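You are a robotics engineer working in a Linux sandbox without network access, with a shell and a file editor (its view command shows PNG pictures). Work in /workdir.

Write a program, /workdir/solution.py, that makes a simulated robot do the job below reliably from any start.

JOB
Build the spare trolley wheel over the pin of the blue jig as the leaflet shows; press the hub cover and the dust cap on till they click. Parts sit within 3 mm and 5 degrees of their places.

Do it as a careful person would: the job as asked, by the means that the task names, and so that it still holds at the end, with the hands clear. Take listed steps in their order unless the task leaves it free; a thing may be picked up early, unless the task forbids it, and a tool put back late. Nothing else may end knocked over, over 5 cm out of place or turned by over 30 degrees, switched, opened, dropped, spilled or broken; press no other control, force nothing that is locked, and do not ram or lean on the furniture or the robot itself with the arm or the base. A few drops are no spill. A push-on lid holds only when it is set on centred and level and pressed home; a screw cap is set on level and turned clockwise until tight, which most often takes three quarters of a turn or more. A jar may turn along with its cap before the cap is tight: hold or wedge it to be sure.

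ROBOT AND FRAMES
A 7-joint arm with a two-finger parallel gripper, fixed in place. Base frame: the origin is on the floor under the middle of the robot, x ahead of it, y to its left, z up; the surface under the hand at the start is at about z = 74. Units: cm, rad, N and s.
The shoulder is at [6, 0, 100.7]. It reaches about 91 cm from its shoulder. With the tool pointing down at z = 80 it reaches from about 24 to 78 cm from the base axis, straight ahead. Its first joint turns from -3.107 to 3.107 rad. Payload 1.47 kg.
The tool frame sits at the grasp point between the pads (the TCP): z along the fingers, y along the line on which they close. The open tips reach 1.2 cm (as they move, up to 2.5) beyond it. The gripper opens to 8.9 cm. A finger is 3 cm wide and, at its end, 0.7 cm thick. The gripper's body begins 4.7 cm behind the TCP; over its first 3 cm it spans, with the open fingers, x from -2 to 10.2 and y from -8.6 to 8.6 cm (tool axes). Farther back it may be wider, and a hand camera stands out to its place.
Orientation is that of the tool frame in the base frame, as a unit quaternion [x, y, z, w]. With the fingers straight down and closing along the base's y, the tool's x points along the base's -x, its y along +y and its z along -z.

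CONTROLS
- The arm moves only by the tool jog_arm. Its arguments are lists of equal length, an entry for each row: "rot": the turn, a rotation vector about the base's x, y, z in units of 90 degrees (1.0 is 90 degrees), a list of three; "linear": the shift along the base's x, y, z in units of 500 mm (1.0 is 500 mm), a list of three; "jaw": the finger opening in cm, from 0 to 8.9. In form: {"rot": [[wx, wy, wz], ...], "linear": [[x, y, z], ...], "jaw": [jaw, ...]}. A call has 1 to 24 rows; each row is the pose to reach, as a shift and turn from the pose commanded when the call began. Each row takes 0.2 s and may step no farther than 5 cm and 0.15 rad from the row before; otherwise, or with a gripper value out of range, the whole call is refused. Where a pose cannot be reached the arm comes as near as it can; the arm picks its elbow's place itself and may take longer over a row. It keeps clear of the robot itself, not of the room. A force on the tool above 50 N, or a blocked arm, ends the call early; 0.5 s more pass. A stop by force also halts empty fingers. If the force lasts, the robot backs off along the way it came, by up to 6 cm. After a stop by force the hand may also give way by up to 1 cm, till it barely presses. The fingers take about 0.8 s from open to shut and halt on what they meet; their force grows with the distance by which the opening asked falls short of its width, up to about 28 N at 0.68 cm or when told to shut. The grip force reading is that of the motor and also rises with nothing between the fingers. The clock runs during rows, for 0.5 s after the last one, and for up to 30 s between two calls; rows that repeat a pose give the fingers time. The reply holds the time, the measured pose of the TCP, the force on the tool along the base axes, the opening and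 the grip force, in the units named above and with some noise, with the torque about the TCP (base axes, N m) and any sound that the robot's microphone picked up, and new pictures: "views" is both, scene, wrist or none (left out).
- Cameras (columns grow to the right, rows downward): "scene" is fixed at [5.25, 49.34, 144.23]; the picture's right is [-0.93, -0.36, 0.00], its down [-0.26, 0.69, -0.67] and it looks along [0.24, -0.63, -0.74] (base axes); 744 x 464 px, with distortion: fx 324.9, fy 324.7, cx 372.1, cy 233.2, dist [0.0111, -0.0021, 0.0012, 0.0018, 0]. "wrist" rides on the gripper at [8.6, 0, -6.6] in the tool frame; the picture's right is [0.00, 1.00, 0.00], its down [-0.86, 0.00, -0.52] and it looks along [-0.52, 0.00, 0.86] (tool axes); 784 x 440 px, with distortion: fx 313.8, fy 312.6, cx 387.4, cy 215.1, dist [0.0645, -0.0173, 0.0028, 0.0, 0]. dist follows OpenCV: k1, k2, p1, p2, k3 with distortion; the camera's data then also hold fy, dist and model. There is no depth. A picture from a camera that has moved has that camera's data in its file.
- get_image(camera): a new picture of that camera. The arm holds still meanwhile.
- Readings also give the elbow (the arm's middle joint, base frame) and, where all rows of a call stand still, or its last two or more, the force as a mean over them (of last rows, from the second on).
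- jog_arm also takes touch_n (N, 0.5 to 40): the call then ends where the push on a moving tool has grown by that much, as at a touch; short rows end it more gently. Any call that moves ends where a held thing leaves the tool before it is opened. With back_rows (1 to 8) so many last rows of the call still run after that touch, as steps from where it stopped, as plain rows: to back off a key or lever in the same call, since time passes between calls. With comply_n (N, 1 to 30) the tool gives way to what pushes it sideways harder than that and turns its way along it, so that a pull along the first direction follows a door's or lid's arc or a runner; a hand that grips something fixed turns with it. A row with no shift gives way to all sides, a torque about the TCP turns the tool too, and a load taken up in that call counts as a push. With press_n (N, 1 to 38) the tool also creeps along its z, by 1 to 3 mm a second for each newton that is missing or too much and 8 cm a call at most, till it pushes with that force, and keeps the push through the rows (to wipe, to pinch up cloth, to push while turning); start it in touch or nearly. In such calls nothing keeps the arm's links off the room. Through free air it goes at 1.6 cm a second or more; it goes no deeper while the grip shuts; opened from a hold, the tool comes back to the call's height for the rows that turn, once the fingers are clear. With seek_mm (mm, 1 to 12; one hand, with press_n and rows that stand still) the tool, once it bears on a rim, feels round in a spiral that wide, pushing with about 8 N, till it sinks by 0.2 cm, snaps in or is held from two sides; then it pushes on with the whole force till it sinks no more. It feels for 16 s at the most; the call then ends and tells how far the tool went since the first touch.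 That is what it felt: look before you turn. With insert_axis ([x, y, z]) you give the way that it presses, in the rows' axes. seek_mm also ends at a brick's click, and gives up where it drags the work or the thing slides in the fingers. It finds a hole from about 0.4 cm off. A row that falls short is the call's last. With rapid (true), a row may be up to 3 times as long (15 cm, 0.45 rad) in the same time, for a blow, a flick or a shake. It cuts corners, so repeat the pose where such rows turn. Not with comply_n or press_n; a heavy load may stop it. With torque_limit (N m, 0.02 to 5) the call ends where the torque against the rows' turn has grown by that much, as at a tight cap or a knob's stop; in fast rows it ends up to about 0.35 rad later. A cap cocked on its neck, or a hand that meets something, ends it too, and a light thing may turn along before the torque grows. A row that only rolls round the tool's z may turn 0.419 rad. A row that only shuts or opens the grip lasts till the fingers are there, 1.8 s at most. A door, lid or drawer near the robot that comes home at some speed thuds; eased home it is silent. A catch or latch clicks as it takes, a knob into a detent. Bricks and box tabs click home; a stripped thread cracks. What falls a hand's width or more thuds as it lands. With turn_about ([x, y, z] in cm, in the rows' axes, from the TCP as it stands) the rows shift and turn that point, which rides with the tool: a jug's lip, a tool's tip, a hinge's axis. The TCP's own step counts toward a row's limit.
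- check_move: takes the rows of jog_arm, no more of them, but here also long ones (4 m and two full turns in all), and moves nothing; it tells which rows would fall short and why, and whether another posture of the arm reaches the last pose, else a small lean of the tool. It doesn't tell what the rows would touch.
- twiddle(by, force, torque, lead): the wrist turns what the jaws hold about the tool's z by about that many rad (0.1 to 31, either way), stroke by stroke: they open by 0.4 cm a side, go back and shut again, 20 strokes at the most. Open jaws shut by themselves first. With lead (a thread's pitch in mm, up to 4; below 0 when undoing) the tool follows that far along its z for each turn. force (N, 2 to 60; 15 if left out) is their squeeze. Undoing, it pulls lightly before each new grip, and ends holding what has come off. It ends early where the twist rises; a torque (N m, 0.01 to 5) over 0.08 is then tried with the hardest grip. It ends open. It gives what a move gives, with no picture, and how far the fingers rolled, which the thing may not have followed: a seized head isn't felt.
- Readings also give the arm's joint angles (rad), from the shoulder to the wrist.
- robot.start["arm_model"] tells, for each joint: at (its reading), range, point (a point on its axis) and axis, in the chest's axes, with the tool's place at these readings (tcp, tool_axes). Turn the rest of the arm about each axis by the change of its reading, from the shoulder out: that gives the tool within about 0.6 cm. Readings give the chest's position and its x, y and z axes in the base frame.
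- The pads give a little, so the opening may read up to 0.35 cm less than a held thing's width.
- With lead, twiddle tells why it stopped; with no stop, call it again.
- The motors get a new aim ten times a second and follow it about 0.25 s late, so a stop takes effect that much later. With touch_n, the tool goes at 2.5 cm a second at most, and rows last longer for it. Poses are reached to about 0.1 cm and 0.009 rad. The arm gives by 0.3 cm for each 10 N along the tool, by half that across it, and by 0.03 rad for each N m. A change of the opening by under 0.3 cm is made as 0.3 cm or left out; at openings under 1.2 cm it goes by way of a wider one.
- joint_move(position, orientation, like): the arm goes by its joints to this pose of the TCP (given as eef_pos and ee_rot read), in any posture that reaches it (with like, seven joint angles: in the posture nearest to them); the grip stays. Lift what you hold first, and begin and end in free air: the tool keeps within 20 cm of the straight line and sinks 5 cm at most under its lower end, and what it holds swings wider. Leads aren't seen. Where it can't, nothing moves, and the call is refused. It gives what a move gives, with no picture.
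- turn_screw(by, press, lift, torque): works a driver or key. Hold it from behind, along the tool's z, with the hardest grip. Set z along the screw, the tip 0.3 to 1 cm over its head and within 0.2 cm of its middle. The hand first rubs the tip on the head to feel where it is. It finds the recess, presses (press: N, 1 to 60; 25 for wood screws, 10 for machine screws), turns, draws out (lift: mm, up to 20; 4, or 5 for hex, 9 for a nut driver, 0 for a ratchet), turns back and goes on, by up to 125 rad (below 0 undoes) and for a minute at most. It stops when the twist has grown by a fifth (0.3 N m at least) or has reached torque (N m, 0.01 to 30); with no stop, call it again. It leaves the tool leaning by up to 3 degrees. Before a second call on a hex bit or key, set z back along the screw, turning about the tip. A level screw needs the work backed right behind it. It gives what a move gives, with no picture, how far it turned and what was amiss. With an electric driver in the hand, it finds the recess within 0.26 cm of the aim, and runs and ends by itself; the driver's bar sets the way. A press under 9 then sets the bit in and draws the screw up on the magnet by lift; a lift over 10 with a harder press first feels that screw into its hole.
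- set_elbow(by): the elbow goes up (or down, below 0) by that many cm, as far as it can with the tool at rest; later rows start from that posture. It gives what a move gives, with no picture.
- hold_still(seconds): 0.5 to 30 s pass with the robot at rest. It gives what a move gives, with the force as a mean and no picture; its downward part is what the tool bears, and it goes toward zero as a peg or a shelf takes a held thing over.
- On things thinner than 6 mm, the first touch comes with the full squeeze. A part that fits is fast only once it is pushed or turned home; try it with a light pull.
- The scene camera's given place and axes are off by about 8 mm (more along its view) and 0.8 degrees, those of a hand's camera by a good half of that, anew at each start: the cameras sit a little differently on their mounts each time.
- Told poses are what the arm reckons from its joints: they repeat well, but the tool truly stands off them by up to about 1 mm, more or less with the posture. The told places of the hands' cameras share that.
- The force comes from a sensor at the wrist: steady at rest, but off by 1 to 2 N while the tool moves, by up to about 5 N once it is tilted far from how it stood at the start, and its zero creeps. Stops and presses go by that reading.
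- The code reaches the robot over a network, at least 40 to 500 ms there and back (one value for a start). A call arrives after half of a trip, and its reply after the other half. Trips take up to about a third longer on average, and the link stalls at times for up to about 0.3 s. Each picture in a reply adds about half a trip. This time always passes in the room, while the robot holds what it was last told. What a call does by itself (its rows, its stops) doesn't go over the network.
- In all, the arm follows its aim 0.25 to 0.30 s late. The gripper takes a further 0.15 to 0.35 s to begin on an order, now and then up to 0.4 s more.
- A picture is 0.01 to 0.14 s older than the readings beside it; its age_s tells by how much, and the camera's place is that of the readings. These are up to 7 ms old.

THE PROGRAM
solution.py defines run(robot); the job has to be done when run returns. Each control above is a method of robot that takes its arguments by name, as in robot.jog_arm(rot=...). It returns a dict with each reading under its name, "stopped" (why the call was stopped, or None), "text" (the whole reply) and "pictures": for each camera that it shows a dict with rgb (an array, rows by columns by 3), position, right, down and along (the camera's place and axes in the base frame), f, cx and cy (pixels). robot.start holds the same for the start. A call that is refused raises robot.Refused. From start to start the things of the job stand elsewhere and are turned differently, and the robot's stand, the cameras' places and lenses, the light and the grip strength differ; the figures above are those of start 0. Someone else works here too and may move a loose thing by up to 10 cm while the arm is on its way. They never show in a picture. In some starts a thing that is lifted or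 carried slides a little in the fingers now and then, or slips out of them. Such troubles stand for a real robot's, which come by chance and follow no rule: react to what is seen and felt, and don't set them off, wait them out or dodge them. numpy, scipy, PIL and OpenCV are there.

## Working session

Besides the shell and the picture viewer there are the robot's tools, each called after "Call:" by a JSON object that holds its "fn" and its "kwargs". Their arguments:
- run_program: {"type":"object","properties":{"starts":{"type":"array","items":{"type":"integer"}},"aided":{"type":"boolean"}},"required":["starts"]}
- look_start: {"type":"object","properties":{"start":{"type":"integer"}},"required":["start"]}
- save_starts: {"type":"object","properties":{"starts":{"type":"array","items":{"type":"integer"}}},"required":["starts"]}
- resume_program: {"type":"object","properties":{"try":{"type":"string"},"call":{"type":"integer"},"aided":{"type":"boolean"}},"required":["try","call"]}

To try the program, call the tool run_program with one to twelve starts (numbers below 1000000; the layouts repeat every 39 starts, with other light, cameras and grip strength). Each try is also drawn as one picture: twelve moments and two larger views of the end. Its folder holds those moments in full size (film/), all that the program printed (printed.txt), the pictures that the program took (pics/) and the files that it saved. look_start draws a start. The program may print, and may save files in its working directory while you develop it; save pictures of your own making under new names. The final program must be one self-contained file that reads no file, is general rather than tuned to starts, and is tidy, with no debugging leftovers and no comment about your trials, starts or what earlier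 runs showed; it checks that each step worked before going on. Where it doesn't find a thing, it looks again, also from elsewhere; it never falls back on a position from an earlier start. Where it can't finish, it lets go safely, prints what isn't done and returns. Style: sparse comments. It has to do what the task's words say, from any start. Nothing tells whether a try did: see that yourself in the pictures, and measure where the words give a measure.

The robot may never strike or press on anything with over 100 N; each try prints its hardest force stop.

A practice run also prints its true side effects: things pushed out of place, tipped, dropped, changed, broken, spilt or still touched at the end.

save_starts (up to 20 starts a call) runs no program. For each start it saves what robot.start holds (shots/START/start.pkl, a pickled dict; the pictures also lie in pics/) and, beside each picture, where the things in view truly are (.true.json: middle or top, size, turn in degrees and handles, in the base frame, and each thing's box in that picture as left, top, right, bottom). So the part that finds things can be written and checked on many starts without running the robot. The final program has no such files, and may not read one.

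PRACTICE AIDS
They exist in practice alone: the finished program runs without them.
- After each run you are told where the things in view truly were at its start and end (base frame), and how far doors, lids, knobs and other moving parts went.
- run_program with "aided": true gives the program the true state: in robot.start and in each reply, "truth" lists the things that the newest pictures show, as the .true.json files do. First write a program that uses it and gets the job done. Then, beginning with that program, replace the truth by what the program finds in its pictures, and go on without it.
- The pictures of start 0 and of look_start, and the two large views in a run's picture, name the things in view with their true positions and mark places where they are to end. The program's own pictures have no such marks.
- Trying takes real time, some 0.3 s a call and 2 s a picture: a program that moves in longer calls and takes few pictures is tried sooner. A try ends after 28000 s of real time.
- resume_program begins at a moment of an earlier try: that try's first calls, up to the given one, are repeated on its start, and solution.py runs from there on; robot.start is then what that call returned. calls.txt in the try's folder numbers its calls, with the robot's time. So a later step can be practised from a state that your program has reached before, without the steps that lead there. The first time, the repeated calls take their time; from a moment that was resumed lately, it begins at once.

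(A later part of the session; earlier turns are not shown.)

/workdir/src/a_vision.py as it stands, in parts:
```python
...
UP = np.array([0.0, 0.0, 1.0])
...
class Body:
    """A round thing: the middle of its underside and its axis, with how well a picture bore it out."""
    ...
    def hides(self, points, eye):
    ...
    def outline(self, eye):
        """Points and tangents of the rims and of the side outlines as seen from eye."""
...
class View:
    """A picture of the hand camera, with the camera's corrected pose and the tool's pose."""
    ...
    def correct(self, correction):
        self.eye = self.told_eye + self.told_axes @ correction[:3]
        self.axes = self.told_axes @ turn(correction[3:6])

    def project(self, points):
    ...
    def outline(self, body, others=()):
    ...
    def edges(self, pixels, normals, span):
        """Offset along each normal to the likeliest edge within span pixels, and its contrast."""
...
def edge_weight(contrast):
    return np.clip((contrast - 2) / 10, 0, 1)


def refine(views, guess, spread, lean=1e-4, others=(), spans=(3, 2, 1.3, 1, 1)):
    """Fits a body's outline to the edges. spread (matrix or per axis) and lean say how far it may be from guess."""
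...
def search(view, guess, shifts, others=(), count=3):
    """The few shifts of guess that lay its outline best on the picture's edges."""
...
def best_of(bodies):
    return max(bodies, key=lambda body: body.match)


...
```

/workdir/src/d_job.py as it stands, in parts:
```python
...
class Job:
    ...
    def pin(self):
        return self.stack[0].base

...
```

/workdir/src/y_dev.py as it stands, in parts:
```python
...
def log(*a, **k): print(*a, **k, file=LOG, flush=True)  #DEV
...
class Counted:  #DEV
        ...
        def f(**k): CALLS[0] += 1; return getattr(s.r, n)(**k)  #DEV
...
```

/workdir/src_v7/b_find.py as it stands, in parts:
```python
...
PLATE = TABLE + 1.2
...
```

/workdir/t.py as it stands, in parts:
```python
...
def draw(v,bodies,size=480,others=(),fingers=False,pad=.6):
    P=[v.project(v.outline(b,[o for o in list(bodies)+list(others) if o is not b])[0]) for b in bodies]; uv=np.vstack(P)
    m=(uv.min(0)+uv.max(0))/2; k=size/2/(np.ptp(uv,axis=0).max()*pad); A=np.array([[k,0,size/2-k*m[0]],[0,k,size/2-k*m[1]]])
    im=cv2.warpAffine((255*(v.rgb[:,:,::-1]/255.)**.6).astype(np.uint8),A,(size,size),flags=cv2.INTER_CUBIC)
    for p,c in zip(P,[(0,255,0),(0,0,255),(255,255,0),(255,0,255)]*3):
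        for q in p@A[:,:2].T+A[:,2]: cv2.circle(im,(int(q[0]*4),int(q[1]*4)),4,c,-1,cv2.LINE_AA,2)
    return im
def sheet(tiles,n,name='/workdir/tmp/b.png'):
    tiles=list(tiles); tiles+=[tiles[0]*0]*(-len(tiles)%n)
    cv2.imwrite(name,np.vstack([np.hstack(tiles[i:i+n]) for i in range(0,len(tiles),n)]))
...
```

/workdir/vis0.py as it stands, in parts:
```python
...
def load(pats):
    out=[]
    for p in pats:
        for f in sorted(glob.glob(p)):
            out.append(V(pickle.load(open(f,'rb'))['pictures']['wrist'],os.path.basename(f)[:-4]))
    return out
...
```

```bash
cd /workdir && cat src/b_find.py src/c_arm.py src/y_dev.py x11.py build.sh t.py lg.sh; ls runs/040_start306 runs/040_start306/pics
```

```text
SHOULDER = np.array([6.0, 0.0, 100.7])
TABLE = 74.0
PLATE = TABLE + 1.2
GRID = 0.14
# Mean and spread of log(R/G), log(B/G) and log(G), taken against the table.
COLOURS = {'table': ((0, 0.01, -0.1), (0.07, 0.08, 0.4)), 'blue': ((-0.35, 0.42, -0.5), (0.2, 0.2, 0.5)),
           'wood': ((0.29, -0.32, -0.35), (0.1, 0.15, 0.5)), 'hole': ((0.1, -0.2, -2.0), (0.3, 0.5, 0.7)),
           'white': ((0.03, -0.03, 0.3), (0.07, 0.08, 0.45)), 'grey': ((0, 0.03, -0.65), (0.1, 0.1, 0.45)),
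           'steel': ((0.01, 0.02, 0), (0.1, 0.1, 0.5)), 'red': ((0.9, -0.05, -0.8), (0.35, 0.2, 0.6)),
           'yellow': ((0.25, -1, 0.1), (0.15, 0.4, 0.45)), 'brass': ((0.17, -0.8, 0), (0.12, 0.35, 0.7))}
# What shows from above: rims (radius, height) and coloured rings (radius, height, colour).
RIMS = {'jig': [(3.59, 1.12)], 'sleeve': [(0.45, 5.05)], 'bearing': [(1.55, 1), (1.3, 1), (0.9, 1), (0.66, 1)],
        'spacer': [(0.9, 2.55), (0.64, 2.55)], 'dish': [(4.5, 1.9), (4.09, 2), (1.95, 3), (0.97, 3)],
        'tyre': [(6.25, 1.3), (4.56, 2.3)], 'cover': [(4.94, 1.5), (2.2, 2.5), (1.64, 2.5)], 'cap': [(2.53, 1.2), (0.66, 1.3)],
        'upturned dish': [(4.95, 2.5), (1.64, 3)], 'upturned cover': [(4.94, 1.3), (4.1, 2.6)], 'upturned cap': [(2.53, 1.3)],
        'stray sleeve': [(0.45, 5.05)]}
RINGS = {'jig': [(1.6, 1.2, 'blue'), (3, 1.2, 'blue')],
         'sleeve': [(1.9, 0, 'wood'), (0.15, 5.05, 'hole'), (4.3, -1.2, 'table')],
         'bearing': [(1.1, 1, 'grey'), (1.45, 1, 'steel'), (0.78, 1, 'steel'), (2.6, 0, 'table')],
         'spacer': [(0.77, 2.57, 'white'), (2.4, 0, 'table')],
         'dish': [(3.2, 1.4, 'red'), (1.45, 3, 'red')],
         'tyre': [(5.3, 2.4, 'grey'), (2.5, 0, 'table')],
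         'cover': [(3, 1.58, 'grey'), (4.2, 1.58, 'grey')],
         'cap': [(1.6, 1.3, 'yellow'), (3.8, 0, 'table')],
         'upturned dish': [(3.5, 2.5, 'red')],
         'upturned cover': [(3, 1.4, 'grey')],
         'upturned cap': [(1.6, 0.7, 'yellow'), (3.8, 0, 'table')],
         'stray sleeve': [(0.52, 5.05, 'brass'), (0.15, 5.05, 'hole'), (1.2, 5.05, 'table')]}
TUBES = {'sleeve': 'brass', 'spacer': 'white'}


def ring_kernel(radius, stretch):
    """A ring, drawn out into an oval by plus and minus stretch (x + iy), and its edges' doubled directions."""
    n = int(radius + abs(stretch) + 3)
    z = np.arange(-n, n + 1)[:, None] + 1j * np.arange(-n, n + 1)
    if stretch:
        z = z - stretch * np.clip((z / stretch).real, -1, 1)
    ring = np.exp(-0.5 * ((abs(z) - radius) / 0.8) ** 2)
    return (ring / ring.sum()).astype(np.float32), np.exp(-2j * np.angle(z)).astype(np.complex64)


def likeness(colour, name):
    mean, spread = np.float32(COLOURS[name])
    return np.exp(-0.5 * (((colour - mean) / spread) ** 2).sum(-1))


class TopView:
    """A view laid flat on the table, in which round things are sought by their rims and colours."""

    def __init__(self, view):
        self.eye = view.eye
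        coarse = np.dstack(np.meshgrid(np.arange(10, 105.), np.arange(-85, 85.), [TABLE], indexing='ij'))
        inside = coarse[view.shows(coarse) & (np.linalg.norm(coarse - view.eye, axis=-1) < 1.7 * (view.eye[2] - TABLE))]
        self.corner = inside.min(0)[:2] - 1
        counts = ((inside.max(0)[:2] + 1 - self.corner) / GRID / 4).astype(int) * 4
        points = np.dstack(np.meshgrid(*[c + GRID * np.arange(n) for c, n in zip(self.corner, counts)], [TABLE], indexing='ij'))
        pixels = view.project(points)
        self.points = points[..., :2]
        self.valid = view.shows(points[2::4, 2::4], 0.15).repeat(4, 0).repeat(4, 1).astype(np.float32)
        tone = view.sample(view.tone, pixels)
        slope = ((cv2.Sobel(tone, -1, 0, 1) + 1j * cv2.Sobel(tone, -1, 1, 0)) ** 2).sum(-1) / 64
        self.grain = self.valid * slope / (abs(slope) + 1e-6) * edge_weight(np.sqrt(abs(slope)))
        self.colour = view.colour(view.sample(view.rgb, pixels))

    def ring_mean(self, plane, radius, height, stretch=0):
        zoom = (self.eye[2] - TABLE) / (self.eye[2] - height)
        ring, phase = ring_kernel(radius * zoom / GRID, stretch * zoom / GRID)
        total = fftconvolve(plane, ring * phase if np.iscomplexobj(plane) else ring, 'same').real
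        mean = np.maximum(total, 0) / np.maximum(cv2.filter2D(self.valid, -1, ring), 0.7)
        foot = (self.eye[1::-1] - self.corner[::-1]) / GRID
        return cv2.warpAffine(mean.astype(np.float32), np.c_[zoom * np.eye(2), foot * (1 - zoom)], plane.shape[::-1],
                              flags=cv2.WARP_INVERSE_MAP | cv2.INTER_LINEAR)

    def room(self, part):
        """For each point, the distance to anything but bare table and that part."""
        busy = (abs(self.grain) > 0.35) | (likeness(self.colour, 'table') < 0.03)
        busy = cv2.blur(busy.astype(np.float32), (5, 5)) > 0.4
        rays = part.outline(self.eye)[0] - self.eye
        shadow = (self.eye + rays * (TABLE - self.eye[2]) / rays[:, 2:])[:, :2]
        own = cv2.fillConvexPoly(np.zeros(busy.shape, np.uint8), cv2.convexHull(np.int32((shadow - self.corner)[:, ::-1] / GRID)), 1)
        bare = (~busy | (cv2.dilate(own, np.ones((13, 13))) > 0)) & (self.valid > 0)
        return cv2.distanceTransform(np.pad(np.uint8(bare), 1), cv2.DIST_L2, 5)[1:-1, 1:-1] * GRID

    def leaflets(self):
        """Points on the leaflets, which slant up and back from long straight edges that face the robot."""
        neutral = self.valid * (cv2.blur(self.colour[..., 0], (21, 21)) < 0.12)
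        lines = cv2.createLineSegmentDetector(0, 0.5).detect(np.uint8(np.clip(128 + 150 * self.colour[..., 2], 0, 255)))[0]
        for ends in () if lines is None else lines.reshape(-1, 2, 2):
            a, b = (np.r_[self.corner + GRID * end[::-1], TABLE] for end in ends)
            way, length = unit(b - a), flat_distance(a, b)
            back = np.cross(UP, way)
            if length > 20 and back @ unit(a + b - 2 * SHOULDER) > 0.55 and View.sample(neutral, np.linspace(*ends)).mean() > 0.6:
                for height in range(22):
                    yield from np.linspace(a - way / 2, b + way / 2, int(length)) + height * (UP + 0.73 * back)

    def peaks(self, score, count):
        for _ in range(count):
            best = np.unravel_index(score.argmax(), score.shape)
            yield best, float(score[best])
            score = score * (np.linalg.norm(self.points - self.points[best], axis=-1) > 2.6)

    def spots(self, kind):
        """The likeliest places of an upright thing, with their scores as match."""
        level = PLATE if kind == 'sleeve' else TABLE
        rings = [self.ring_mean(self.valid * likeness(self.colour, name), r, level + h) for r, h, name in RINGS[kind]]
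        score = np.prod(rings, 0) ** (1 / len(rings)) * np.mean([self.ring_mean(self.grain, r, level + h) for r, h in RIMS[kind]], 0)
        if kind == 'spacer':
            # The inner ring of a bearing looks much the same.
            score *= 1 - self.ring_mean(self.grain, 1.42, level + 2.5) ** 2
            for bearing in self.spots('bearing'):
                score *= (bearing.match < 0.45) | (np.linalg.norm(self.points - bearing.base[:2], axis=-1) > 2.2)
        return [Body(kind, [*self.points[best], level], match=match) for best, match in self.peaks(score, 3)]

    def lying_spots(self, kind, jig):
        """The same for a tube that has fallen on its side."""
        radius, half = RADIUS[kind], HEIGHT[kind] / 2
        own, table, blue, wood = (self.valid * likeness(self.colour, name) for name in (TUBES[kind], 'table', 'blue', 'wood'))
        ground = np.max([table, wood, blue * (np.linalg.norm(self.points - jig.base[:2], axis=-1) < 8)], 0)
        ways, scores = np.exp(1j * np.pi * np.arange(16) / 16), []
        for way in ways:
            mean = lambda plane, r: self.ring_mean(plane, r, TABLE + radius, way * (half - 0.8 * radius))
            scores.append(mean(self.grain, radius) * np.sqrt(mean(own, 0.4 * radius) * mean(ground, radius + 0.6)))
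        found = []
        for best, match in self.peaks(np.max(scores, 0), 3):
            way = ways[np.argmax([score[best] for score in scores])]
            axis = np.array([way.real, way.imag, 0])
            middle = np.r_[self.points[best], TABLE + radius]
            raised = middle + (self.eye - middle) * (PLATE - TABLE) / (self.eye - middle)[2]
            middle, doubt = (raised, 0.05) if flat_distance(raised, jig.base) < RADIUS['jig'] else (middle, 0.22)
            found.append(Body(kind, middle - half * axis, axis, match - doubt))
        return found


def has_colour(view, body):
    radius, height, name = RINGS[body.kind][0]
    a, b = cross_axes(body.axis)
    t = np.linspace(0, 2 * np.pi, 24)[:, None]
    ring = body.base + height * body.axis + radius * (np.cos(t) * a + np.sin(t) * b)
    return likeness(view.colour(view.sample(view.rgb, view.project(ring))), name).mean() > 0.03


def locate_dropped(views, kind, near):
    """Finds a flat part that fell near that point and may lean on something or lie on top of it."""
    radius, starts = RADIUS[kind], []
    shifts = shift_grid(np.array([8.0, 0, 0]), np.array([0, 8.0, 0]), 0.18)
    for tilt in np.arange(0, 1.1, 0.18):
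        count = int(1 + 22 * np.sin(tilt))
        for angle in np.arange(count) * 2 * np.pi / count:
            axis = turn(UP * angle) @ [np.sin(tilt), 0, np.cos(tilt)]
            for lift in (0, 2.5) if tilt < 0.6 else (0,):
                starts += search(views[0], Body(kind, near + UP * (lift + radius * np.sin(tilt)), axis), shifts, count=2)
    starts.sort(key=lambda body: -body.match * (0.1 + has_colour(views[0], body)))
    along = lambda body: np.arange(-2, 2, 0.1)[:, None] * unit(views[0].eye - body.middle)
    found = [refine(views, search(views[1], body, along(body), count=1)[0], (0.3, 0.3, 0.3), 0.1) for body in starts[:40]]
    found = [body for body in sorted(found, key=lambda body: -body.match) if has_colour(views[0], body)]
    return best_of([Body(kind, near)] + [refine(views, body, (0.3, 0.3, 0.3), 0.1) for body in found[:5]])


def either_way(part, find):
    """The part as it was found, or upturned if that fits about as well: an upturned part shows more edges."""
    other = find(UPTURNED[part.kind]) if part.kind in UPTURNED else part
    return other if other.match > 0.83 * part.match else part


def calibrate(views, jig):
    """The hand camera's shift and turn on its mount, and the jig, from several views of the jig."""
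    marks = []
    for view in views:
        start = locate(view, jig, 2.0, rise=0.5)
        body = refine([view], start, (0.3, 0.3, 0.5), 0.02)
        if body.match > 0.35:
            points, normals = view.outline(body)
            pixels = view.project(points)
            offset, contrast = view.edges(pixels, normals, 1.3)
            model = (points - body.base) @ turn(np.cross(UP, body.axis))
            marks.append((view, model, pixels + offset[:, None] * normals, normals, edge_weight(contrast)))

    def misses(state):
        found = [state[:3] / 0.5, state[3:6] / 0.01]
        for view, model, pixels, normals, weight in marks:
            view.correct(state[:6])
            found.append(weight * ((view.project(model + [*state[6:], TABLE]) - pixels) * normals).sum(1))
        return np.concatenate(found)

    state = least_squares(misses, [*np.zeros(6), *jig.base[:2]], loss='soft_l1', x_scale='jac').x
    for view in views:
        view.correct(state[:6])
    return state[:6], Body('jig', [*state[6:], TABLE], match=len(marks) / len(views))


OPEN = 8.9


def bearing_of(point):
    return float(np.arctan2(point[1] - SHOULDER[1], point[0] - SHOULDER[0]))


def attitude(yaw, lean=0.0):
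    """Tool axes with the camera ahead along yaw and the fingers leaning that way from straight down."""
    return turn([0, 0, yaw]) @ turn([0, -lean, 0]) @ np.diag([1.0, -1.0, -1.0])


def spare_reach(place, axes):
    way = place - 24.67 * axes[:, 2] - SHOULDER
    along = way @ axes[:, 2]
    return 64.9 - np.hypot(along, np.linalg.norm(way - along * axes[:, 2]) - 7.6)


class Arm:
    """Keeps track of the commanded pose, so that moves can be given in the base frame."""

    def __init__(self, robot):
        self.robot, self.jaw, self.clicks, self.swung = robot, OPEN, 0, False
        self.note(robot.start)
        self.place, self.axes = self.told
        picture = robot.start['pictures']['wrist']
        camera = np.array([picture['right'], picture['down'], picture['along']]).T
        self.mount = self.axes.T @ camera, self.axes.T @ (picture['position'] - self.place)
        self.correction = np.zeros(6)

    def note(self, reply):
        self.reply = reply
        self.told = np.array(reply['eef_pos'], float), Rotation.from_quat(reply['ee_rot']).as_matrix()
        self.force = np.array(reply.get('mean force') or reply['wrist_force'], float)
        self.width = reply['width']
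        self.clicks += any(sound in reply['text'].partition('heard')[2] for sound in ('snap', 'click'))
        log('   ', CALLS[0], reply['time'], self.told[0], 'F', self.force, 'w', self.width, *extra(reply), *(['Q', np.array(reply['joint angles']), reply['elbow']] if self.told[1][2, 2] > -0.6 else []))  #DEV

    @property
    def twisted(self):
        """Whether the elbow has gone to the side or the wrist has flipped over."""
        joints = self.reply['joint angles']
        return abs(joints[2]) > 1.2 or abs(joints[4]) > 2.0 or joints[5] < -0.5

    def swing(self, place, axes):
        """Goes by the joints into the posture with the elbow up."""
        self.note(self.robot.joint_move(position=place.tolist(), orientation=Rotation.from_matrix(axes).as_quat().tolist(),
                                        like=[bearing_of(place), 0, 0, 1.8, 0, 1.3, 0]))
        self.place, self.axes, self.swung = place, axes, True

    def rows(self, poses, **options):
        """Runs up to 24 rows. Tells whether all of them were run."""
        spins = [Rotation.from_matrix(axes @ self.axes.T).as_rotvec() for _, axes in poses]
        self.note(self.robot.jog_arm(rot=[(spin / (np.pi / 2)).tolist() for spin in spins], jaw=[float(self.jaw)] * len(poses),
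                                     linear=[((place - self.place) / 50).tolist() for place, _ in poses], **options))
        done = not self.reply['stopped'] and 'out of reach' not in self.reply['text']
        self.place, self.axes = poses[-1] if done else self.told
        return done

    def go(self, place, axes=None, step=3.0, **options):
        """Moves in a straight line, step cm a row. Tells whether it got there."""
        axes = self.axes if axes is None else axes
        spin = Rotation.from_matrix(axes @ self.axes.T).as_rotvec()
        count = int(max(np.linalg.norm(place - self.place) / step, np.linalg.norm(spin) / 0.12)) + 1
        poses = [(self.place + k * (place - self.place), turn(k * spin) @ self.axes) for k in np.arange(1, count + 1) / count]
        return all(self.rows(poses[i:i + 24], **options) for i in range(0, count, 24))

    def grip(self, jaw):
        self.jaw = np.clip(jaw, 0, OPEN)
        self.rows([(self.place, self.axes)])

    def rest(self):
        self.note(self.robot.hold_still(seconds=0.5))
        return self.force

    def look(self):
        reply = self.robot.get_image(camera='wrist')
        keep(reply, self)  #DEV
        return View(reply['pictures']['wrist'], self.mount, self.correction, self.width)


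import pickle  #DEV
np.set_printoptions(precision=2, suppress=True, linewidth=200)  #DEV
LOG = open('log.txt', 'w')  #DEV
SHOTS = [0]  #DEV
def log(*a, **k): print(*a, **k, file=LOG, flush=True)  #DEV
def extra(r): return [l for l in r['text'].split('\n') if not l.startswith(('chest', 'elbow', 'joints allow', 'joint angles', 'ee_rot', 'time', 'eef', 'wrist', 'width', 'grip', 'mean', 'stops so'))]  #DEV
def keep(reply, arm):  #DEV
    d = dict(reply); d['state'] = {k: v for k, v in arm.reply.items() if k != 'pictures'}; d['cal'] = arm.correction; d['mount'] = arm.mount  #DEV
    pickle.dump(d, open('v%03d.pkl' % SHOTS[0], 'wb')); log('  picture', SHOTS[0]); SHOTS[0] += 1; arm.truth = reply.get('truth')  #DEV
def show(b): return f'{b.kind} {b.base} ax {np.degrees(b.axis[:2]).round(1)} m {b.match:.2f}'  #DEV
def truth(arm, kind, near=None):  #DEV
    kind = kind.split()[-1]  #DEV
    t = [(t['centre'], t['tilt'], t['yaw']) for t in arm.truth or [] if t['name'].endswith(kind) or t['name'].startswith(kind)]  #DEV
    return ('TRUE', *(sorted(t, key=lambda t: np.linalg.norm(t[0] - near.middle))[:1] if near else t)) if t else ''  #DEV
CALLS = [0]  #DEV
class Counted:  #DEV
    def __init__(s, r): s.r = r; s.start = r.start; s.Refused = r.Refused  #DEV
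    def __getattr__(s, n):  #DEV
        def f(**k): CALLS[0] += 1; return getattr(s.r, n)(**k)  #DEV
        return f  #DEV
def checkpoint(job):  #DEV
    a = job.arm; P = lambda L: [(b.kind, b.base, b.axis, b.match) for b in L]  #DEV
    pickle.dump(dict(arm={k: v for k, v in a.__dict__.items() if k != 'robot'}, stack=P(job.stack), loose=P(job.loose), leaflets=job.leaflets), open('state%03d.pkl' % CALLS[0], 'wb'))  #DEV
def revive(robot, path):  #DEV
    d = pickle.load(open(path, 'rb')); arm = Arm.__new__(Arm); arm.__dict__.update(d['arm']); arm.robot = Counted(robot); CALLS[0] = int(path[-7:-4])  #DEV
    job = Job.__new__(Job); job.arm = arm; job.stack = [Body(*b) for b in d['stack']]; job.loose = [Body(*b) for b in d['loose']]; job.wedged = False; job.leaflets = d.get('leaflets', np.zeros((0, 3))); job.tops, job.undone, job.held, job.fall, job.spin, job.tries = [], [], None, None, 0.0, 0; return job  #DEV

del STEPS[3:]
_sight = Job.sight
DROPPED = set()
def sight(self):
    arm, kind = self.arm, self.held.kind
    if kind in TUBES and kind not in DROPPED:
        DROPPED.add(kind)
        rng = np.random.default_rng(int(abs(arm.correction[0]) * 1e6) + len(DROPPED))
        place, axes = self.pose_for(np.r_[self.pin[:2], PIN_TIP + 2] - self.outward * (RADIUS[kind] + 1))
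        start = np.r_[arm.place[:2], place[2]]
        self.travel(start + (place - start) * rng.uniform(0.3, 1), turn(np.r_[rng.normal(size=2) * 0.1, 0]) @ axes, place[2])
        log('DROP', kind, self.carried().base - self.pin)
        arm.grip(arm.width + 1.0)
        arm.grip(0)
        return False
    return _sight(self)
Job.sight = sight
#!/bin/bash
# usage: build.sh [final | extra.py]
cd /workdir
if [ "$1" = final ]; then cat src/[a-x]_*.py | grep -v '#DEV$' > solution.py
else cat src/[a-y]_*.py $1 > solution.py; fi
python -m py_compile solution.py
import sys,pickle,glob,os,json,time
exec(open('/workdir/src/a_vision.py').read()); exec(open('/workdir/src/b_find.py').read())
NAME={'axle sleeve':'sleeve','ball bearing':'bearing','spacer tube':'spacer','hub dish':'dish','wheel tyre':'tyre','hub cover':'cover','dust cap':'cap'}
np.set_printoptions(precision=3,suppress=True,linewidth=200)
a=np.radians(31.15)
MOUNT=(np.array([[0,1,0],[-np.cos(a),0,-np.sin(a)],[-np.sin(a),0,np.cos(a)]]).T,np.array([8.62,.04,-6.635]))
CAL0=np.load('/workdir/cal0.npy')
def L(f,cal=CAL0):
    d=pickle.load(open(f,'rb')); return View(d['pictures']['wrist'],MOUNT,cal,d['state']['width'])
def draw(v,bodies,size=480,others=(),fingers=False,pad=.6):
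    P=[v.project(v.outline(b,[o for o in list(bodies)+list(others) if o is not b])[0]) for b in bodies]; uv=np.vstack(P)
    m=(uv.min(0)+uv.max(0))/2; k=size/2/(np.ptp(uv,axis=0).max()*pad); A=np.array([[k,0,size/2-k*m[0]],[0,k,size/2-k*m[1]]])
    im=cv2.warpAffine((255*(v.rgb[:,:,::-1]/255.)**.6).astype(np.uint8),A,(size,size),flags=cv2.INTER_CUBIC)
    for p,c in zip(P,[(0,255,0),(0,0,255),(255,255,0),(255,0,255)]*3):
        for q in p@A[:,:2].T+A[:,2]: cv2.circle(im,(int(q[0]*4),int(q[1]*4)),4,c,-1,cv2.LINE_AA,2)
    return im
def sheet(tiles,n,name='/workdir/tmp/b.png'):
    tiles=list(tiles); tiles+=[tiles[0]*0]*(-len(tiles)%n)
    cv2.imwrite(name,np.vstack([np.hstack(tiles[i:i+n]) for i in range(0,len(tiles),n)]))
def show(b): return f'{b.kind} {b.base} ax {np.degrees(b.axis[:2])} m {b.match:.2f}'
#!/bin/bash
# condensed log
grep -vE "^ +[0-9]+ [0-9.]+ \[.*w [0-9.]+$|^  picture|force on the tool changed" runs/$1/log.txt | sed 's/; the commanded pose.*//; s/ax \[-\?0\. \+-\?0\.\] //g; s/  */ /g' | cut -c1-260
runs/040_start306:
calls.txt
film
film.png
log.txt
pics
printed.txt
solution.py
state023.pkl
state037.pkl
state078.pkl
state091.pkl
state107.pkl
state186.pkl
state201.pkl
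state214.pkl
state234.pkl
v000.pkl
v001.pkl
v002.pkl
v003.pkl
v004.pkl
v005.pkl
v006.pkl
v007.pkl
v008.pkl
v009.pkl
v010.pkl
v011.pkl
v012.pkl
v013.pkl
v014.pkl
v015.pkl
v016.pkl
v017.pkl
v018.pkl
v019.pkl
v020.pkl
v021.pkl
v022.pkl
v023.pkl
v024.pkl
v025.pkl
v026.pkl
v027.pkl
v028.pkl
v029.pkl
v030.pkl
v031.pkl
v032.pkl
v033.pkl
v034.pkl
v035.pkl
v036.pkl
v037.pkl
v038.pkl
v039.pkl
v040.pkl
v041.pkl
v042.pkl

runs/040_start306/pics:
000_scene.json
000_scene.png
000_wrist.json
000_wrist.png
002_wrist.json
002_wrist.png
005_wrist.json
005_wrist.png
007_wrist.json
007_wrist.png
010_wrist.json
010_wrist.png
012_wrist.json
012_wrist.png
015_wrist.json
015_wrist.png
017_wrist.json
017_wrist.png
020_wrist.json
020_wrist.png
022_wrist.json
022_wrist.png
026_wrist.json
026_wrist.png
029_wrist.json
029_wrist.png
031_wrist.json
031_wrist.png
035_wrist.json
035_wrist.png
050_wrist.json
050_wrist.png
055_wrist.json
055_wrist.png
065_wrist.json
065_wrist.png
100_wrist.json
100_wrist.png
103_wrist.json
103_wrist.png
108_wrist.json
108_wrist.png
118_wrist.json
118_wrist.png
121_wrist.json
121_wrist.png
125_wrist.json
125_wrist.png
138_wrist.json
138_wrist.png
140_wrist.json
140_wrist.png
144_wrist.json
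144_wrist.png
152_wrist.json
152_wrist.png
173_wrist.json
173_wrist.png
224_wrist.json
224_wrist.png
226_wrist.json
226_wrist.png
229_wrist.json
229_wrist.png
243_wrist.json
243_wrist.png
245_wrist.json
245_wrist.png
249_wrist.json
249_wrist.png
257_wrist.json
257_wrist.png
259_wrist.json
259_wrist.png
262_wrist.json
262_wrist.png
264_wrist.json
264_wrist.png
267_wrist.json
267_wrist.png
279_wrist.json
279_wrist.png
281_wrist.json
281_wrist.png
284_wrist.json
284_wrist.png
293_wrist.json
293_wrist.png
315_wrist.json
315_wrist.png
```

```bash
cd /workdir && grep -nE "picture|^[a-zA-Z]" runs/040_start306/log.txt | cut -c1-110 | sed -n 1,60p; grep -h "^inspect sleeve" runs/03[0-9]_*/log.txt runs/04*/log.txt | sed 's/.* m \([0-9.]*\) level \([-0-9.]*\).*/\1/' | sort -n | tr '\n' ' '
```

```text
3:  picture 0
4:jig jig [59.98 15.62 74.  ] ax [0. 0.] m 0.45
6:  picture 1
8:  picture 2
10:  picture 3
12:  picture 4
14:  picture 5
16:  picture 6
18:  picture 7
20:  picture 8
21:cal [-0.49 -0.27  0.18  0.75  0.69 -0.57] jig [60.47 16.   74.  ] ax [0. 0.] m 1.00
24:  picture 9
26:  picture 10
27:loose bearing [45. 11.] 0.81; bearing [54.  9.] 0.75; spacer [59.  7.] 0.70; sleeve [70.  7.] 0.50; spacer 
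28:STEP sleeve 0
30:  picture 11
31:close 0.46 sleeve [70.09  6.56 75.19] ax [ 0. -0.] m 0.81
34:  picture 12
35:hover sleeve [70.09  6.56 75.18] ax [0. 0.] m 0.73 lean -0.00 ('TRUE', ([70.1, 6.6, 77.7], 0, -121.0))
42:DROP sleeve [ 1.02 -2.25  9.01]
45:NOTE SLIP [61.51 13.75 82.99]
47:STEP sleeve 1
49:  picture 13
50:close 0.35 sleeve [61.65 13.25 74.01] ax [-0. -0.] m 0.59
51:close 0.22 sleeve [59.18  8.46 74.  ] ax [-0. -0.] m 0.29
55:  picture 14
56:hover sleeve [61.43 13.88 74.  ] ax [-0. -0.] m 0.42 lean 0.00 ('TRUE', ([61.5, 13.8, 77.7], 0, -128.0))
63:  picture 15
64:sight sleeve [58.97 15.59 82.99] ax [-0.   0.1] m 0.00 | sleeve [58.63 15.46 83.56] ax [-6.1 -1.3] m 0.53 [
68:lowered to 5.16
90:worked to -0.53
94:  picture 16
95:inspect sleeve [60.42 16.05 74.96] ax [ 0.7 -0.1] m 0.30 level -0.24 ('TRUE', ([61.4, 16.5, 77.7], 0, -51.0
96:STEP bearing 0
99:  picture 17
100:close 0.66 bearing [53.48  9.18 74.  ] ax [-0. -0.] m 0.84
101:close 0.62 bearing [45.12 10.91 74.  ] ax [0. 0.] m 0.68
105:  picture 18
106:hover bearing [45.14 10.93 74.  ] ax [-0.  0.] m 0.73 lean -0.00 ('TRUE', ([45.1, 10.9, 74.5], 0, -147.0))
111:NOTE SLIP [45.19 11.01 76.01]
114:STEP bearing 1
117:  picture 19
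119:  picture 20
120:dropped bearing [53.54  9.2  73.97] ax [-1.5 -0.3] m 0.78 [53.53  9.2  74.47] 2 ('TRUE', ([53.5, 9.2, 74.5
123:  picture 21
124:hover bearing [53.49  9.17 73.97] ax [-0.2 -0.1] m 0.74 lean 0.03 ('TRUE', ([53.5, 9.2, 74.5], 0, -141.0))
131:NOTE SLIP [58.02 15.25 83.04]
134:STEP bearing 2
137:  picture 22
139:  picture 23
140:dropped bearing [57.78 16.4  75.17] ax [-2.7 -0.3] m 0.73 [57.76 16.39 75.67] 3 ('TRUE', ([57.7, 16.4, 75.
143:  picture 24
144:hover bearing [57.65 16.33 75.17] ax [0.1 0.1] m 0.71 lean 0.05 ('TRUE', ([57.7, 16.4, 75.7], 0, -119.0))
151:  picture 25
152:sight bearing [58.01 15.24 83.03] ax [0.3 0.1] m 0.00 | bearing [58.01 15.25 82.98] ax [ 0.2 -0.2] m 0.81 
156:NOTE turn 5.04
159:NOTE turn 5.03
162:NOTE turn 5.03
165:NOTE turn 5.0
168:NOTE turn 5.01
0.09 0.11 0.11 0.13 0.14 0.16 0.18 0.26 0.30 0.52 0.54 0.63 0.63 0.63 0.64 0.67 0.67 0.68 0.68 0.69 0.69 0.70 0.70 0.70 0.70 0.70 0.70 0.71 0.71 0.72 0.72 0.72 0.72 0.72 0.72 0.72 0.72 0.73 0.73 0.73 0.74 0.74 0.74 0.74 0.74 0.75 0.76 0.76 0.76 0.77 0.77 0.77 0.77 0.77 0.78 0.79 0.80 0.80 0.81 
```

```bash
cd /workdir && for k in bearing spacer dish tyre cover cap; do echo $k; grep -h "^inspect $k" runs/03[0-9]_*/log.txt runs/04*/log.txt | sed 's/.* m \([0-9.]*\) level \([-0-9.]*\).*/\1/' | sort -n | tr '\n' ' '; echo; done; echo; grep -h "^sight sleeve" runs/03[0-9]_*/log.txt runs/04*/log.txt | sed 's/.*|.* m \([0-9.]*\) .*/\1/' | sort -n | tr '\n' ' '
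```

```text
bearing
0.08 0.08 0.11 0.17 0.21 0.23 0.26 0.30 0.31 0.31 0.32 0.34 0.36 0.37 0.38 0.39 0.40 0.40 0.41 0.41 0.42 0.42 0.42 0.43 0.43 0.44 0.44 0.45 0.45 0.45 0.45 0.45 0.45 0.45 0.46 0.46 0.46 0.47 0.47 0.47 0.47 0.47 0.48 0.49 0.49 0.50 0.51 0.51 0.51 0.52 0.52 0.53 0.53 0.53 0.53 0.53 0.53 0.53 0.54 0.54 0.55 0.55 0.56 0.56 0.56 0.57 0.57 0.57 0.58 0.58 0.59 0.61 0.61 0.61 0.62 0.62 0.63 0.63 0.64 0.65 0.66 0.67 0.67 0.68 0.68 0.68 0.68 0.68 0.69 0.69 0.69 0.70 0.70 0.70 0.71 0.71 0.71 0.72 0.72 0.72 0.72 0.73 0.73 0.73 0.73 0.73 0.74 0.74 0.75 0.75 0.75 0.76 0.76 0.76 0.77 0.77 0.78 0.78 0.78 0.78 0.79 0.79 0.79 0.79 0.80 0.80 0.80 0.81 0.81 0.81 0.81 0.82 0.82 0.83 0.83 0.83 0.85 0.86 0.87 0.90 
spacer
0.37 0.40 0.41 0.48 0.50 0.50 0.50 0.51 0.51 0.52 0.52 0.52 0.53 0.53 0.53 0.53 0.54 0.55 0.55 0.55 0.55 0.56 0.56 0.57 0.58 0.58 0.58 0.58 0.58 0.59 0.59 0.60 0.60 0.60 0.60 0.61 0.61 0.61 0.62 0.64 0.66 0.66 0.66 0.67 0.67 0.68 0.71 0.71 0.73 0.76 
dish
0.50 0.50 0.51 0.54 0.56 0.56 0.59 0.60 0.62 0.62 0.63 0.64 0.64 0.65 0.65 0.66 0.67 0.67 0.67 0.67 0.68 0.69 0.70 0.71 0.71 0.72 0.72 0.73 0.73 0.73 0.73 0.73 0.74 0.74 0.74 0.74 0.74 0.75 0.76 0.78 
tyre
0.45 0.46 0.48 0.49 0.49 0.53 0.54 0.54 0.56 0.57 0.58 0.58 0.59 0.59 0.59 0.59 0.61 0.61 0.61 0.62 0.62 0.62 0.63 0.63 0.64 0.64 0.65 0.65 0.65 0.65 0.65 0.65 0.65 0.65 0.66 0.66 0.66 0.66 0.67 0.69 
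cover
0.32 0.33 0.33 0.33 0.36 0.36 0.38 0.39 0.39 0.40 0.41 0.41 0.42 0.42 0.43 0.44 0.44 0.44 0.45 0.46 0.46 0.47 0.47 0.47 0.47 0.48 0.48 0.49 0.49 0.49 0.50 0.50 0.50 0.51 0.51 0.51 0.51 0.52 0.53 0.53 0.54 0.54 0.54 0.55 0.55 0.55 0.55 0.56 0.56 0.57 0.57 0.57 0.58 0.58 0.58 0.58 0.59 0.60 0.60 0.60 0.61 0.61 0.62 0.62 0.63 0.63 0.63 0.63 0.63 0.63 0.65 0.65 0.65 0.65 0.65 0.65 0.66 0.67 
cap
0.66 0.73 0.75 0.76 0.76 0.76 0.77 0.77 0.78 0.79 0.79 0.79 0.79 0.79 0.79 0.80 0.80 0.80 0.80 0.80 0.81 0.81 0.81 0.81 0.81 0.82 0.82 0.82 0.82 0.82 0.82 0.82 0.82 0.83 0.83 0.83 0.83 0.84 0.84 0.84 0.84 0.84 0.84 0.84 0.84 0.84 0.85 0.85 0.85 0.85 0.85 0.85 0.86 0.86 0.86 0.86 0.86 0.86 0.86 0.86 0.86 0.87 0.87 0.87 0.87 0.87 0.88 0.88 0.88 0.88 0.88 0.89 0.90 0.90 0.90 0.91 

0.29 0.35 0.35 0.41 0.48 0.48 0.48 0.51 0.53 0.53 0.57 0.57 0.58 0.59 0.60 0.61 0.61 0.62 0.62 0.63 0.64 0.64 0.64 0.64 0.64 0.65 0.65 0.65 0.66 0.66 0.66 0.66 0.66 0.66 0.67 0.67 0.67 0.67 0.68 0.68 0.68 0.68 0.69 0.69 0.69 0.69 0.70 0.71 0.72 0.73 0.73 0.75 0.76 0.78 0.78 
```

```bash
cd /workdir && cat > e40.py <<'EOF'
from t import *
def LV(f):
    d=pickle.load(open(f,'rb')); return View(d['pictures']['wrist'],d['mount'],d['cal'],d['state']['width']),d
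R='runs/040_start306/'
tiles=[]
jig=Body('jig',[60.47,16,74])
for n,bs in ((13,[Body('sleeve',[61.65,13.25,74.01]),Body('sleeve',[61.5,13.8,75.2])]),(14,[Body('sleeve',[61.43,13.88,74.0]),Body('sleeve',[61.5,13.8,75.2])]),(15,[Body('sleeve',[58.63,15.46,83.56],[-.106,-.022,1]),Body('sleeve',[59.05,15.6,84.2])]),(16,[Body('sleeve',[60.42,16.05,74.96])])):
    v,d=LV(R+'v%03d.pkl'%n)
    tiles.append(draw(v,bs[:1],pad=1.3))
sheet(tiles,2)
EOF
python e40.py
```

```text
(no output)
```

View /workdir/tmp/b.png

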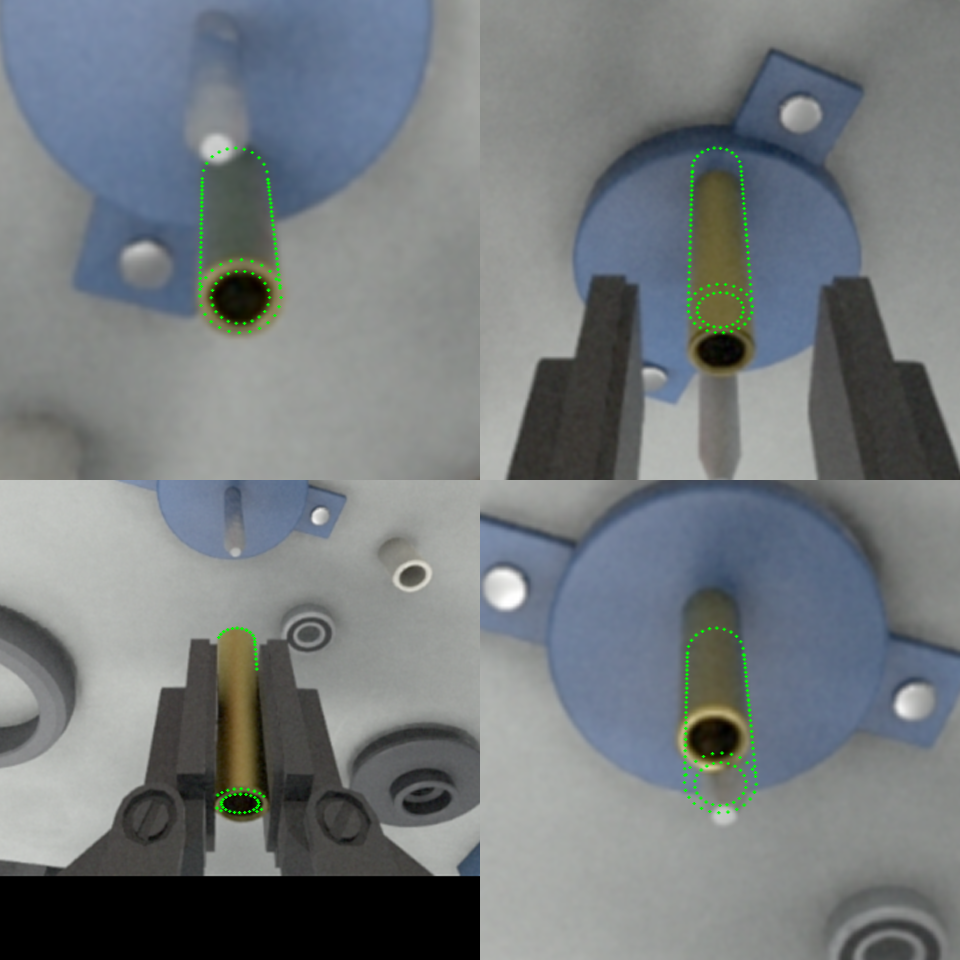

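```bash
cd /workdir && cat > e41.py <<'EOF'
from t import *
import re
from multiprocessing import Pool
STEPS = [('sleeve', 0), ('bearing', 0), ('spacer', 1.0), ('dish', 0), ('tyre', 0.7), ('cover', 2.03), ('bearing', 3.61), ('cap', 3.65)]
def LV(f):
    d=pickle.load(open(f,'rb')); return View(d['pictures']['wrist'],d['mount'],d['cal'],d['state']['width'])
def insp(view,pin,kind,seat,stack):
    guess = Body(kind, np.r_[pin[:2], PLATE + seat])
    starts = [guess] + search(view, guess, np.arange(-0.3, 6 - seat, 0.06)[:, None] * UP, stack)
    return best_of(refine([view], start, (0.05, 0.05, 0.3), 0.05, stack) for start in starts)
def job(R):
    lines=open(R+'/log.txt').read().split('\n'); last=None; pics=[]; cur=None; calpic=None
    for l in lines:
        if l.startswith('  picture'): last=int(l.split()[1])
        if l.startswith('cal'): pin=np.array([float(x) for x in re.search(r'jig \[(.*?)\]',l).group(1).split()]); calpic=last
        if l.startswith('STEP') and l.split()[2]=='0' and cur is not None: pics.append(cur); cur=None
        if l.startswith('inspect'): cur=last
    pics.append(cur)
    if len(pics)!=8 or 'built' not in open(R+'/printed.txt').read(): return None
    stack=[Body('jig',pin)]; out=[]
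    for i,(kind,seat) in enumerate(STEPS):
        t=insp(LV(R+'/v%03d.pkl'%pics[i]),pin,kind,seat,stack)
        if i: f=insp(LV(R+'/v%03d.pkl'%pics[i-1]),pin,kind,seat,stack)
        else:
            v=LV(R+'/v%03d.pkl'%(calpic-1)); v.correct(pickle.load(open(R+'/v%03d.pkl'%pics[0],'rb'))['cal']); f=insp(v,pin,kind,seat,stack)
        out.append((t.match,t.base[2]-PLATE-seat,f.match,f.base[2]-PLATE-seat,f.tilt))
        stack.append(Body(kind,np.r_[pin[:2],PLATE+seat]))
    return out
if __name__=='__main__':
    Rs=sorted(glob.glob('runs/03[3457]_*'))
    with Pool(4) as p: res=[r for r in p.map(job,Rs) if r]
    A=np.array(res); print(len(A))
    np.set_printoptions(precision=2)
    for i,(k,s) in enumerate(STEPS):
        o=np.argsort(-A[:,i,2])[:10]
        print(k,'true min',np.sort(A[:,i,0])[:6],'false max',A[o,i,2],'gap',A[o,i,3])
EOF
nproc; time python e41.py
```

```text
2
33
sleeve true min [0.55 0.63 0.64 0.69 0.69 0.7 ] false max [0.26 0.24 0.24 0.18 0.18 0.18 0.18 0.17 0.17 0.17] gap [ 0.31  0.12  0.    0.19  0.25  0.32  0.27 -0.28  0.15  0.44]
bearing true min [0.41 0.43 0.43 0.43 0.45 0.46] false max [0.14 0.13 0.12 0.1  0.1  0.1  0.1  0.1  0.09 0.09] gap [-0.05 -0.19 -0.43 -0.34 -0.24 -0.28 -0.34 -0.18 -0.3  -0.17]
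spacer true min [0.37 0.4  0.46 0.49 0.51 0.51] false max [0.44 0.43 0.42 0.42 0.41 0.41 0.4  0.39 0.39 0.39] gap [ 0.    0.01  0.04 -0.09 -0.   -0.    0.    0.07 -0.01 -0.01]
dish true min [0.5  0.51 0.51 0.53 0.55 0.56] false max [0.13 0.13 0.12 0.12 0.12 0.11 0.11 0.11 0.11 0.11] gap [ 0.33 -0.36  0.36  0.56 -0.03 -0.23 -0.22 -0.39  0.71  0.28]
tyre true min [0.45 0.46 0.48 0.49 0.49 0.53] false max [0.14 0.14 0.14 0.13 0.12 0.12 0.11 0.11 0.1  0.1 ] gap [0.82 0.88 0.88 0.76 1.02 1.12 0.79 0.74 0.88 0.83]
cover true min [0.34 0.36 0.38 0.39 0.4  0.43] false max [0.19 0.19 0.19 0.18 0.18 0.18 0.18 0.18 0.17 0.17] gap [ 0.77 -0.17  0.38  0.65  0.57  0.74  0.76  0.55  0.38  0.62]
bearing true min [0.44 0.44 0.45 0.45 0.45 0.46] false max [0.37 0.35 0.34 0.34 0.34 0.33 0.32 0.32 0.32 0.32] gap [0.08 0.41 0.1  0.36 0.31 0.44 0.14 0.32 0.08 0.14]
cap true min [0.66 0.74 0.75 0.78 0.79 0.79] false max [0.31 0.3  0.3  0.29 0.29 0.27 0.27 0.26 0.26 0.25] gap [-0.44 -0.05 -0.19 -0.33 -0.18 -0.36 -0.37 -0.33 -0.17  0.21]
real	0m44.048s
user	1m22.269s
sys	0m2.561s
```

```bash
cd /workdir && cat > e42.py <<'EOF'
from e41 import *
def hidden(view,part,stack):
    P,N=[],[]
    for b in stack:
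        p,n=view.outline(b,[o for o in stack if o is not b])
        k=part.hides(p,view.eye) if len(p) else np.zeros(0,bool)
        P.append(p[k]); N.append(n[k])
    P,N=np.vstack(P),np.vstack(N)
    own=view.project(view.outline(part,stack)[0]); px=view.project(P)
    far=np.linalg.norm(px[:,None]-own,axis=-1).min(1)>3
    px,N=px[far],N[far]
    if len(px)<3: return 0,0
    off,con=view.edges(px,N,1.3)
    return float(np.mean(edge_weight(con)*np.exp(-0.5*(off/1.0)**2))),len(px)
def getpics(R):
    lines=open(R+'/log.txt').read().split('\n'); last=None; pics=[]; cur=None; calpic=None
    for l in lines:
        if l.startswith('  picture'): last=int(l.split()[1])
        if l.startswith('cal'): pin=np.array([float(x) for x in re.search(r'jig \[(.*?)\]',l).group(1).split()]); calpic=last
        if l.startswith('STEP') and l.split()[2]=='0' and cur is not None: pics.append(cur); cur=None
        if l.startswith('inspect'): cur=last
    pics.append(cur)
    if len(pics)!=8 or 'built' not in open(R+'/printed.txt').read(): return None
    v=LV(R+'/v%03d.pkl'%(calpic-1)); v.correct(pickle.load(open(R+'/v%03d.pkl'%pics[0],'rb'))['cal'])
    return pin,[v]+[LV(R+'/v%03d.pkl'%p) for p in pics]
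def job(R):
    g=getpics(R)
    if not g: return None
    pin,V=g
    stack=[Body('jig',pin)]; out=[]
    for i,(kind,seat) in enumerate(STEPS):
        t=insp(V[i+1],pin,kind,seat,stack); f=insp(V[i],pin,kind,seat,stack)
        out.append((t.match,*hidden(V[i+1],t,stack),f.match,*hidden(V[i],f,stack)))
        stack.append(Body(kind,np.r_[pin[:2],PLATE+seat]))
    return out
if __name__=='__main__':
    Rs=sorted(glob.glob('runs/03[3457]_*'))
    with Pool(2) as p: res=[r for r in p.map(job,Rs) if r]
    A=np.array(res); print(len(A))
    np.set_printoptions(precision=2)
    for i,(k,s) in enumerate(STEPS):
        print(k,'n',np.median(A[:,i,2]),'true hidden max',np.sort(A[:,i,1])[-5:],'false hidden min',np.sort(A[:,i,4])[:5],'| diff true',np.sort(A[:,i,0]-A[:,i,1])[:4],'false',np.sort(A[:,i,3]-A[:,i,4])[-4:])
    pin,V=getpics(Rs[14]); stack=[Body('jig',pin)]; tiles=[]
    for i,(kind,seat) in enumerate(STEPS):
        b=Body(kind,np.r_[pin[:2],PLATE+seat])
        if i in (0,2,6): tiles+=[draw(V[i],[b],320,stack,pad=.9),draw(V[i+1],[b],320,stack,pad=.9)]
        stack.append(b)
    sheet(tiles[::2]+tiles[1::2],3)
EOF
time python e42.py
```

```text
33
sleeve n 38.0 true hidden max [0.17 0.2  0.24 0.25 0.28] false hidden min [0.06 0.09 0.36 0.48 0.5 ] | diff true [0.27 0.38 0.48 0.5 ] false [-0.23 -0.22  0.17  0.17]
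bearing n 0.0 true hidden max [0.   0.   0.   0.02 0.34] false hidden min [0. 0. 0. 0. 0.] | diff true [0.41 0.42 0.43 0.43] false [0.1  0.12 0.13 0.14]
spacer n 31.0 true hidden max [0.27 0.29 0.31 0.32 0.35] false hidden min [0.6  0.63 0.66 0.66 0.67] | diff true [0.11 0.19 0.23 0.25] false [-0.32 -0.3  -0.29 -0.29]
dish n 121.0 true hidden max [0.15 0.16 0.16 0.17 0.21] false hidden min [0.53 0.55 0.57 0.58 0.59] | diff true [0.3  0.36 0.4  0.41] false [-0.48 -0.48 -0.43 -0.41]
tyre n 92.0 true hidden max [0.09 0.1  0.11 0.11 0.11] false hidden min [0.27 0.3  0.32 0.33 0.37] | diff true [0.35 0.41 0.42 0.43] false [-0.26 -0.24 -0.23 -0.18]
cover n 422.0 true hidden max [0.09 0.1  0.1  0.11 0.12] false hidden min [0.45 0.51 0.51 0.52 0.54] | diff true [0.26 0.26 0.29 0.31] false [-0.36 -0.34 -0.34 -0.3 ]
bearing n 12.0 true hidden max [0.15 0.17 0.19 0.19 0.22] false hidden min [0.32 0.48 0.49 0.52 0.57] | diff true [0.23 0.26 0.27 0.28] false [-0.23 -0.22 -0.21 -0.06]
cap n 297.0 true hidden max [0.08 0.08 0.08 0.09 0.1 ] false hidden min [0.45 0.46 0.46 0.48 0.49] | diff true [0.63 0.66 0.69 0.7 ] false [-0.24 -0.21 -0.2  -0.18]
real	0m55.496s
user	1m34.788s
sys	0m1.259s
```

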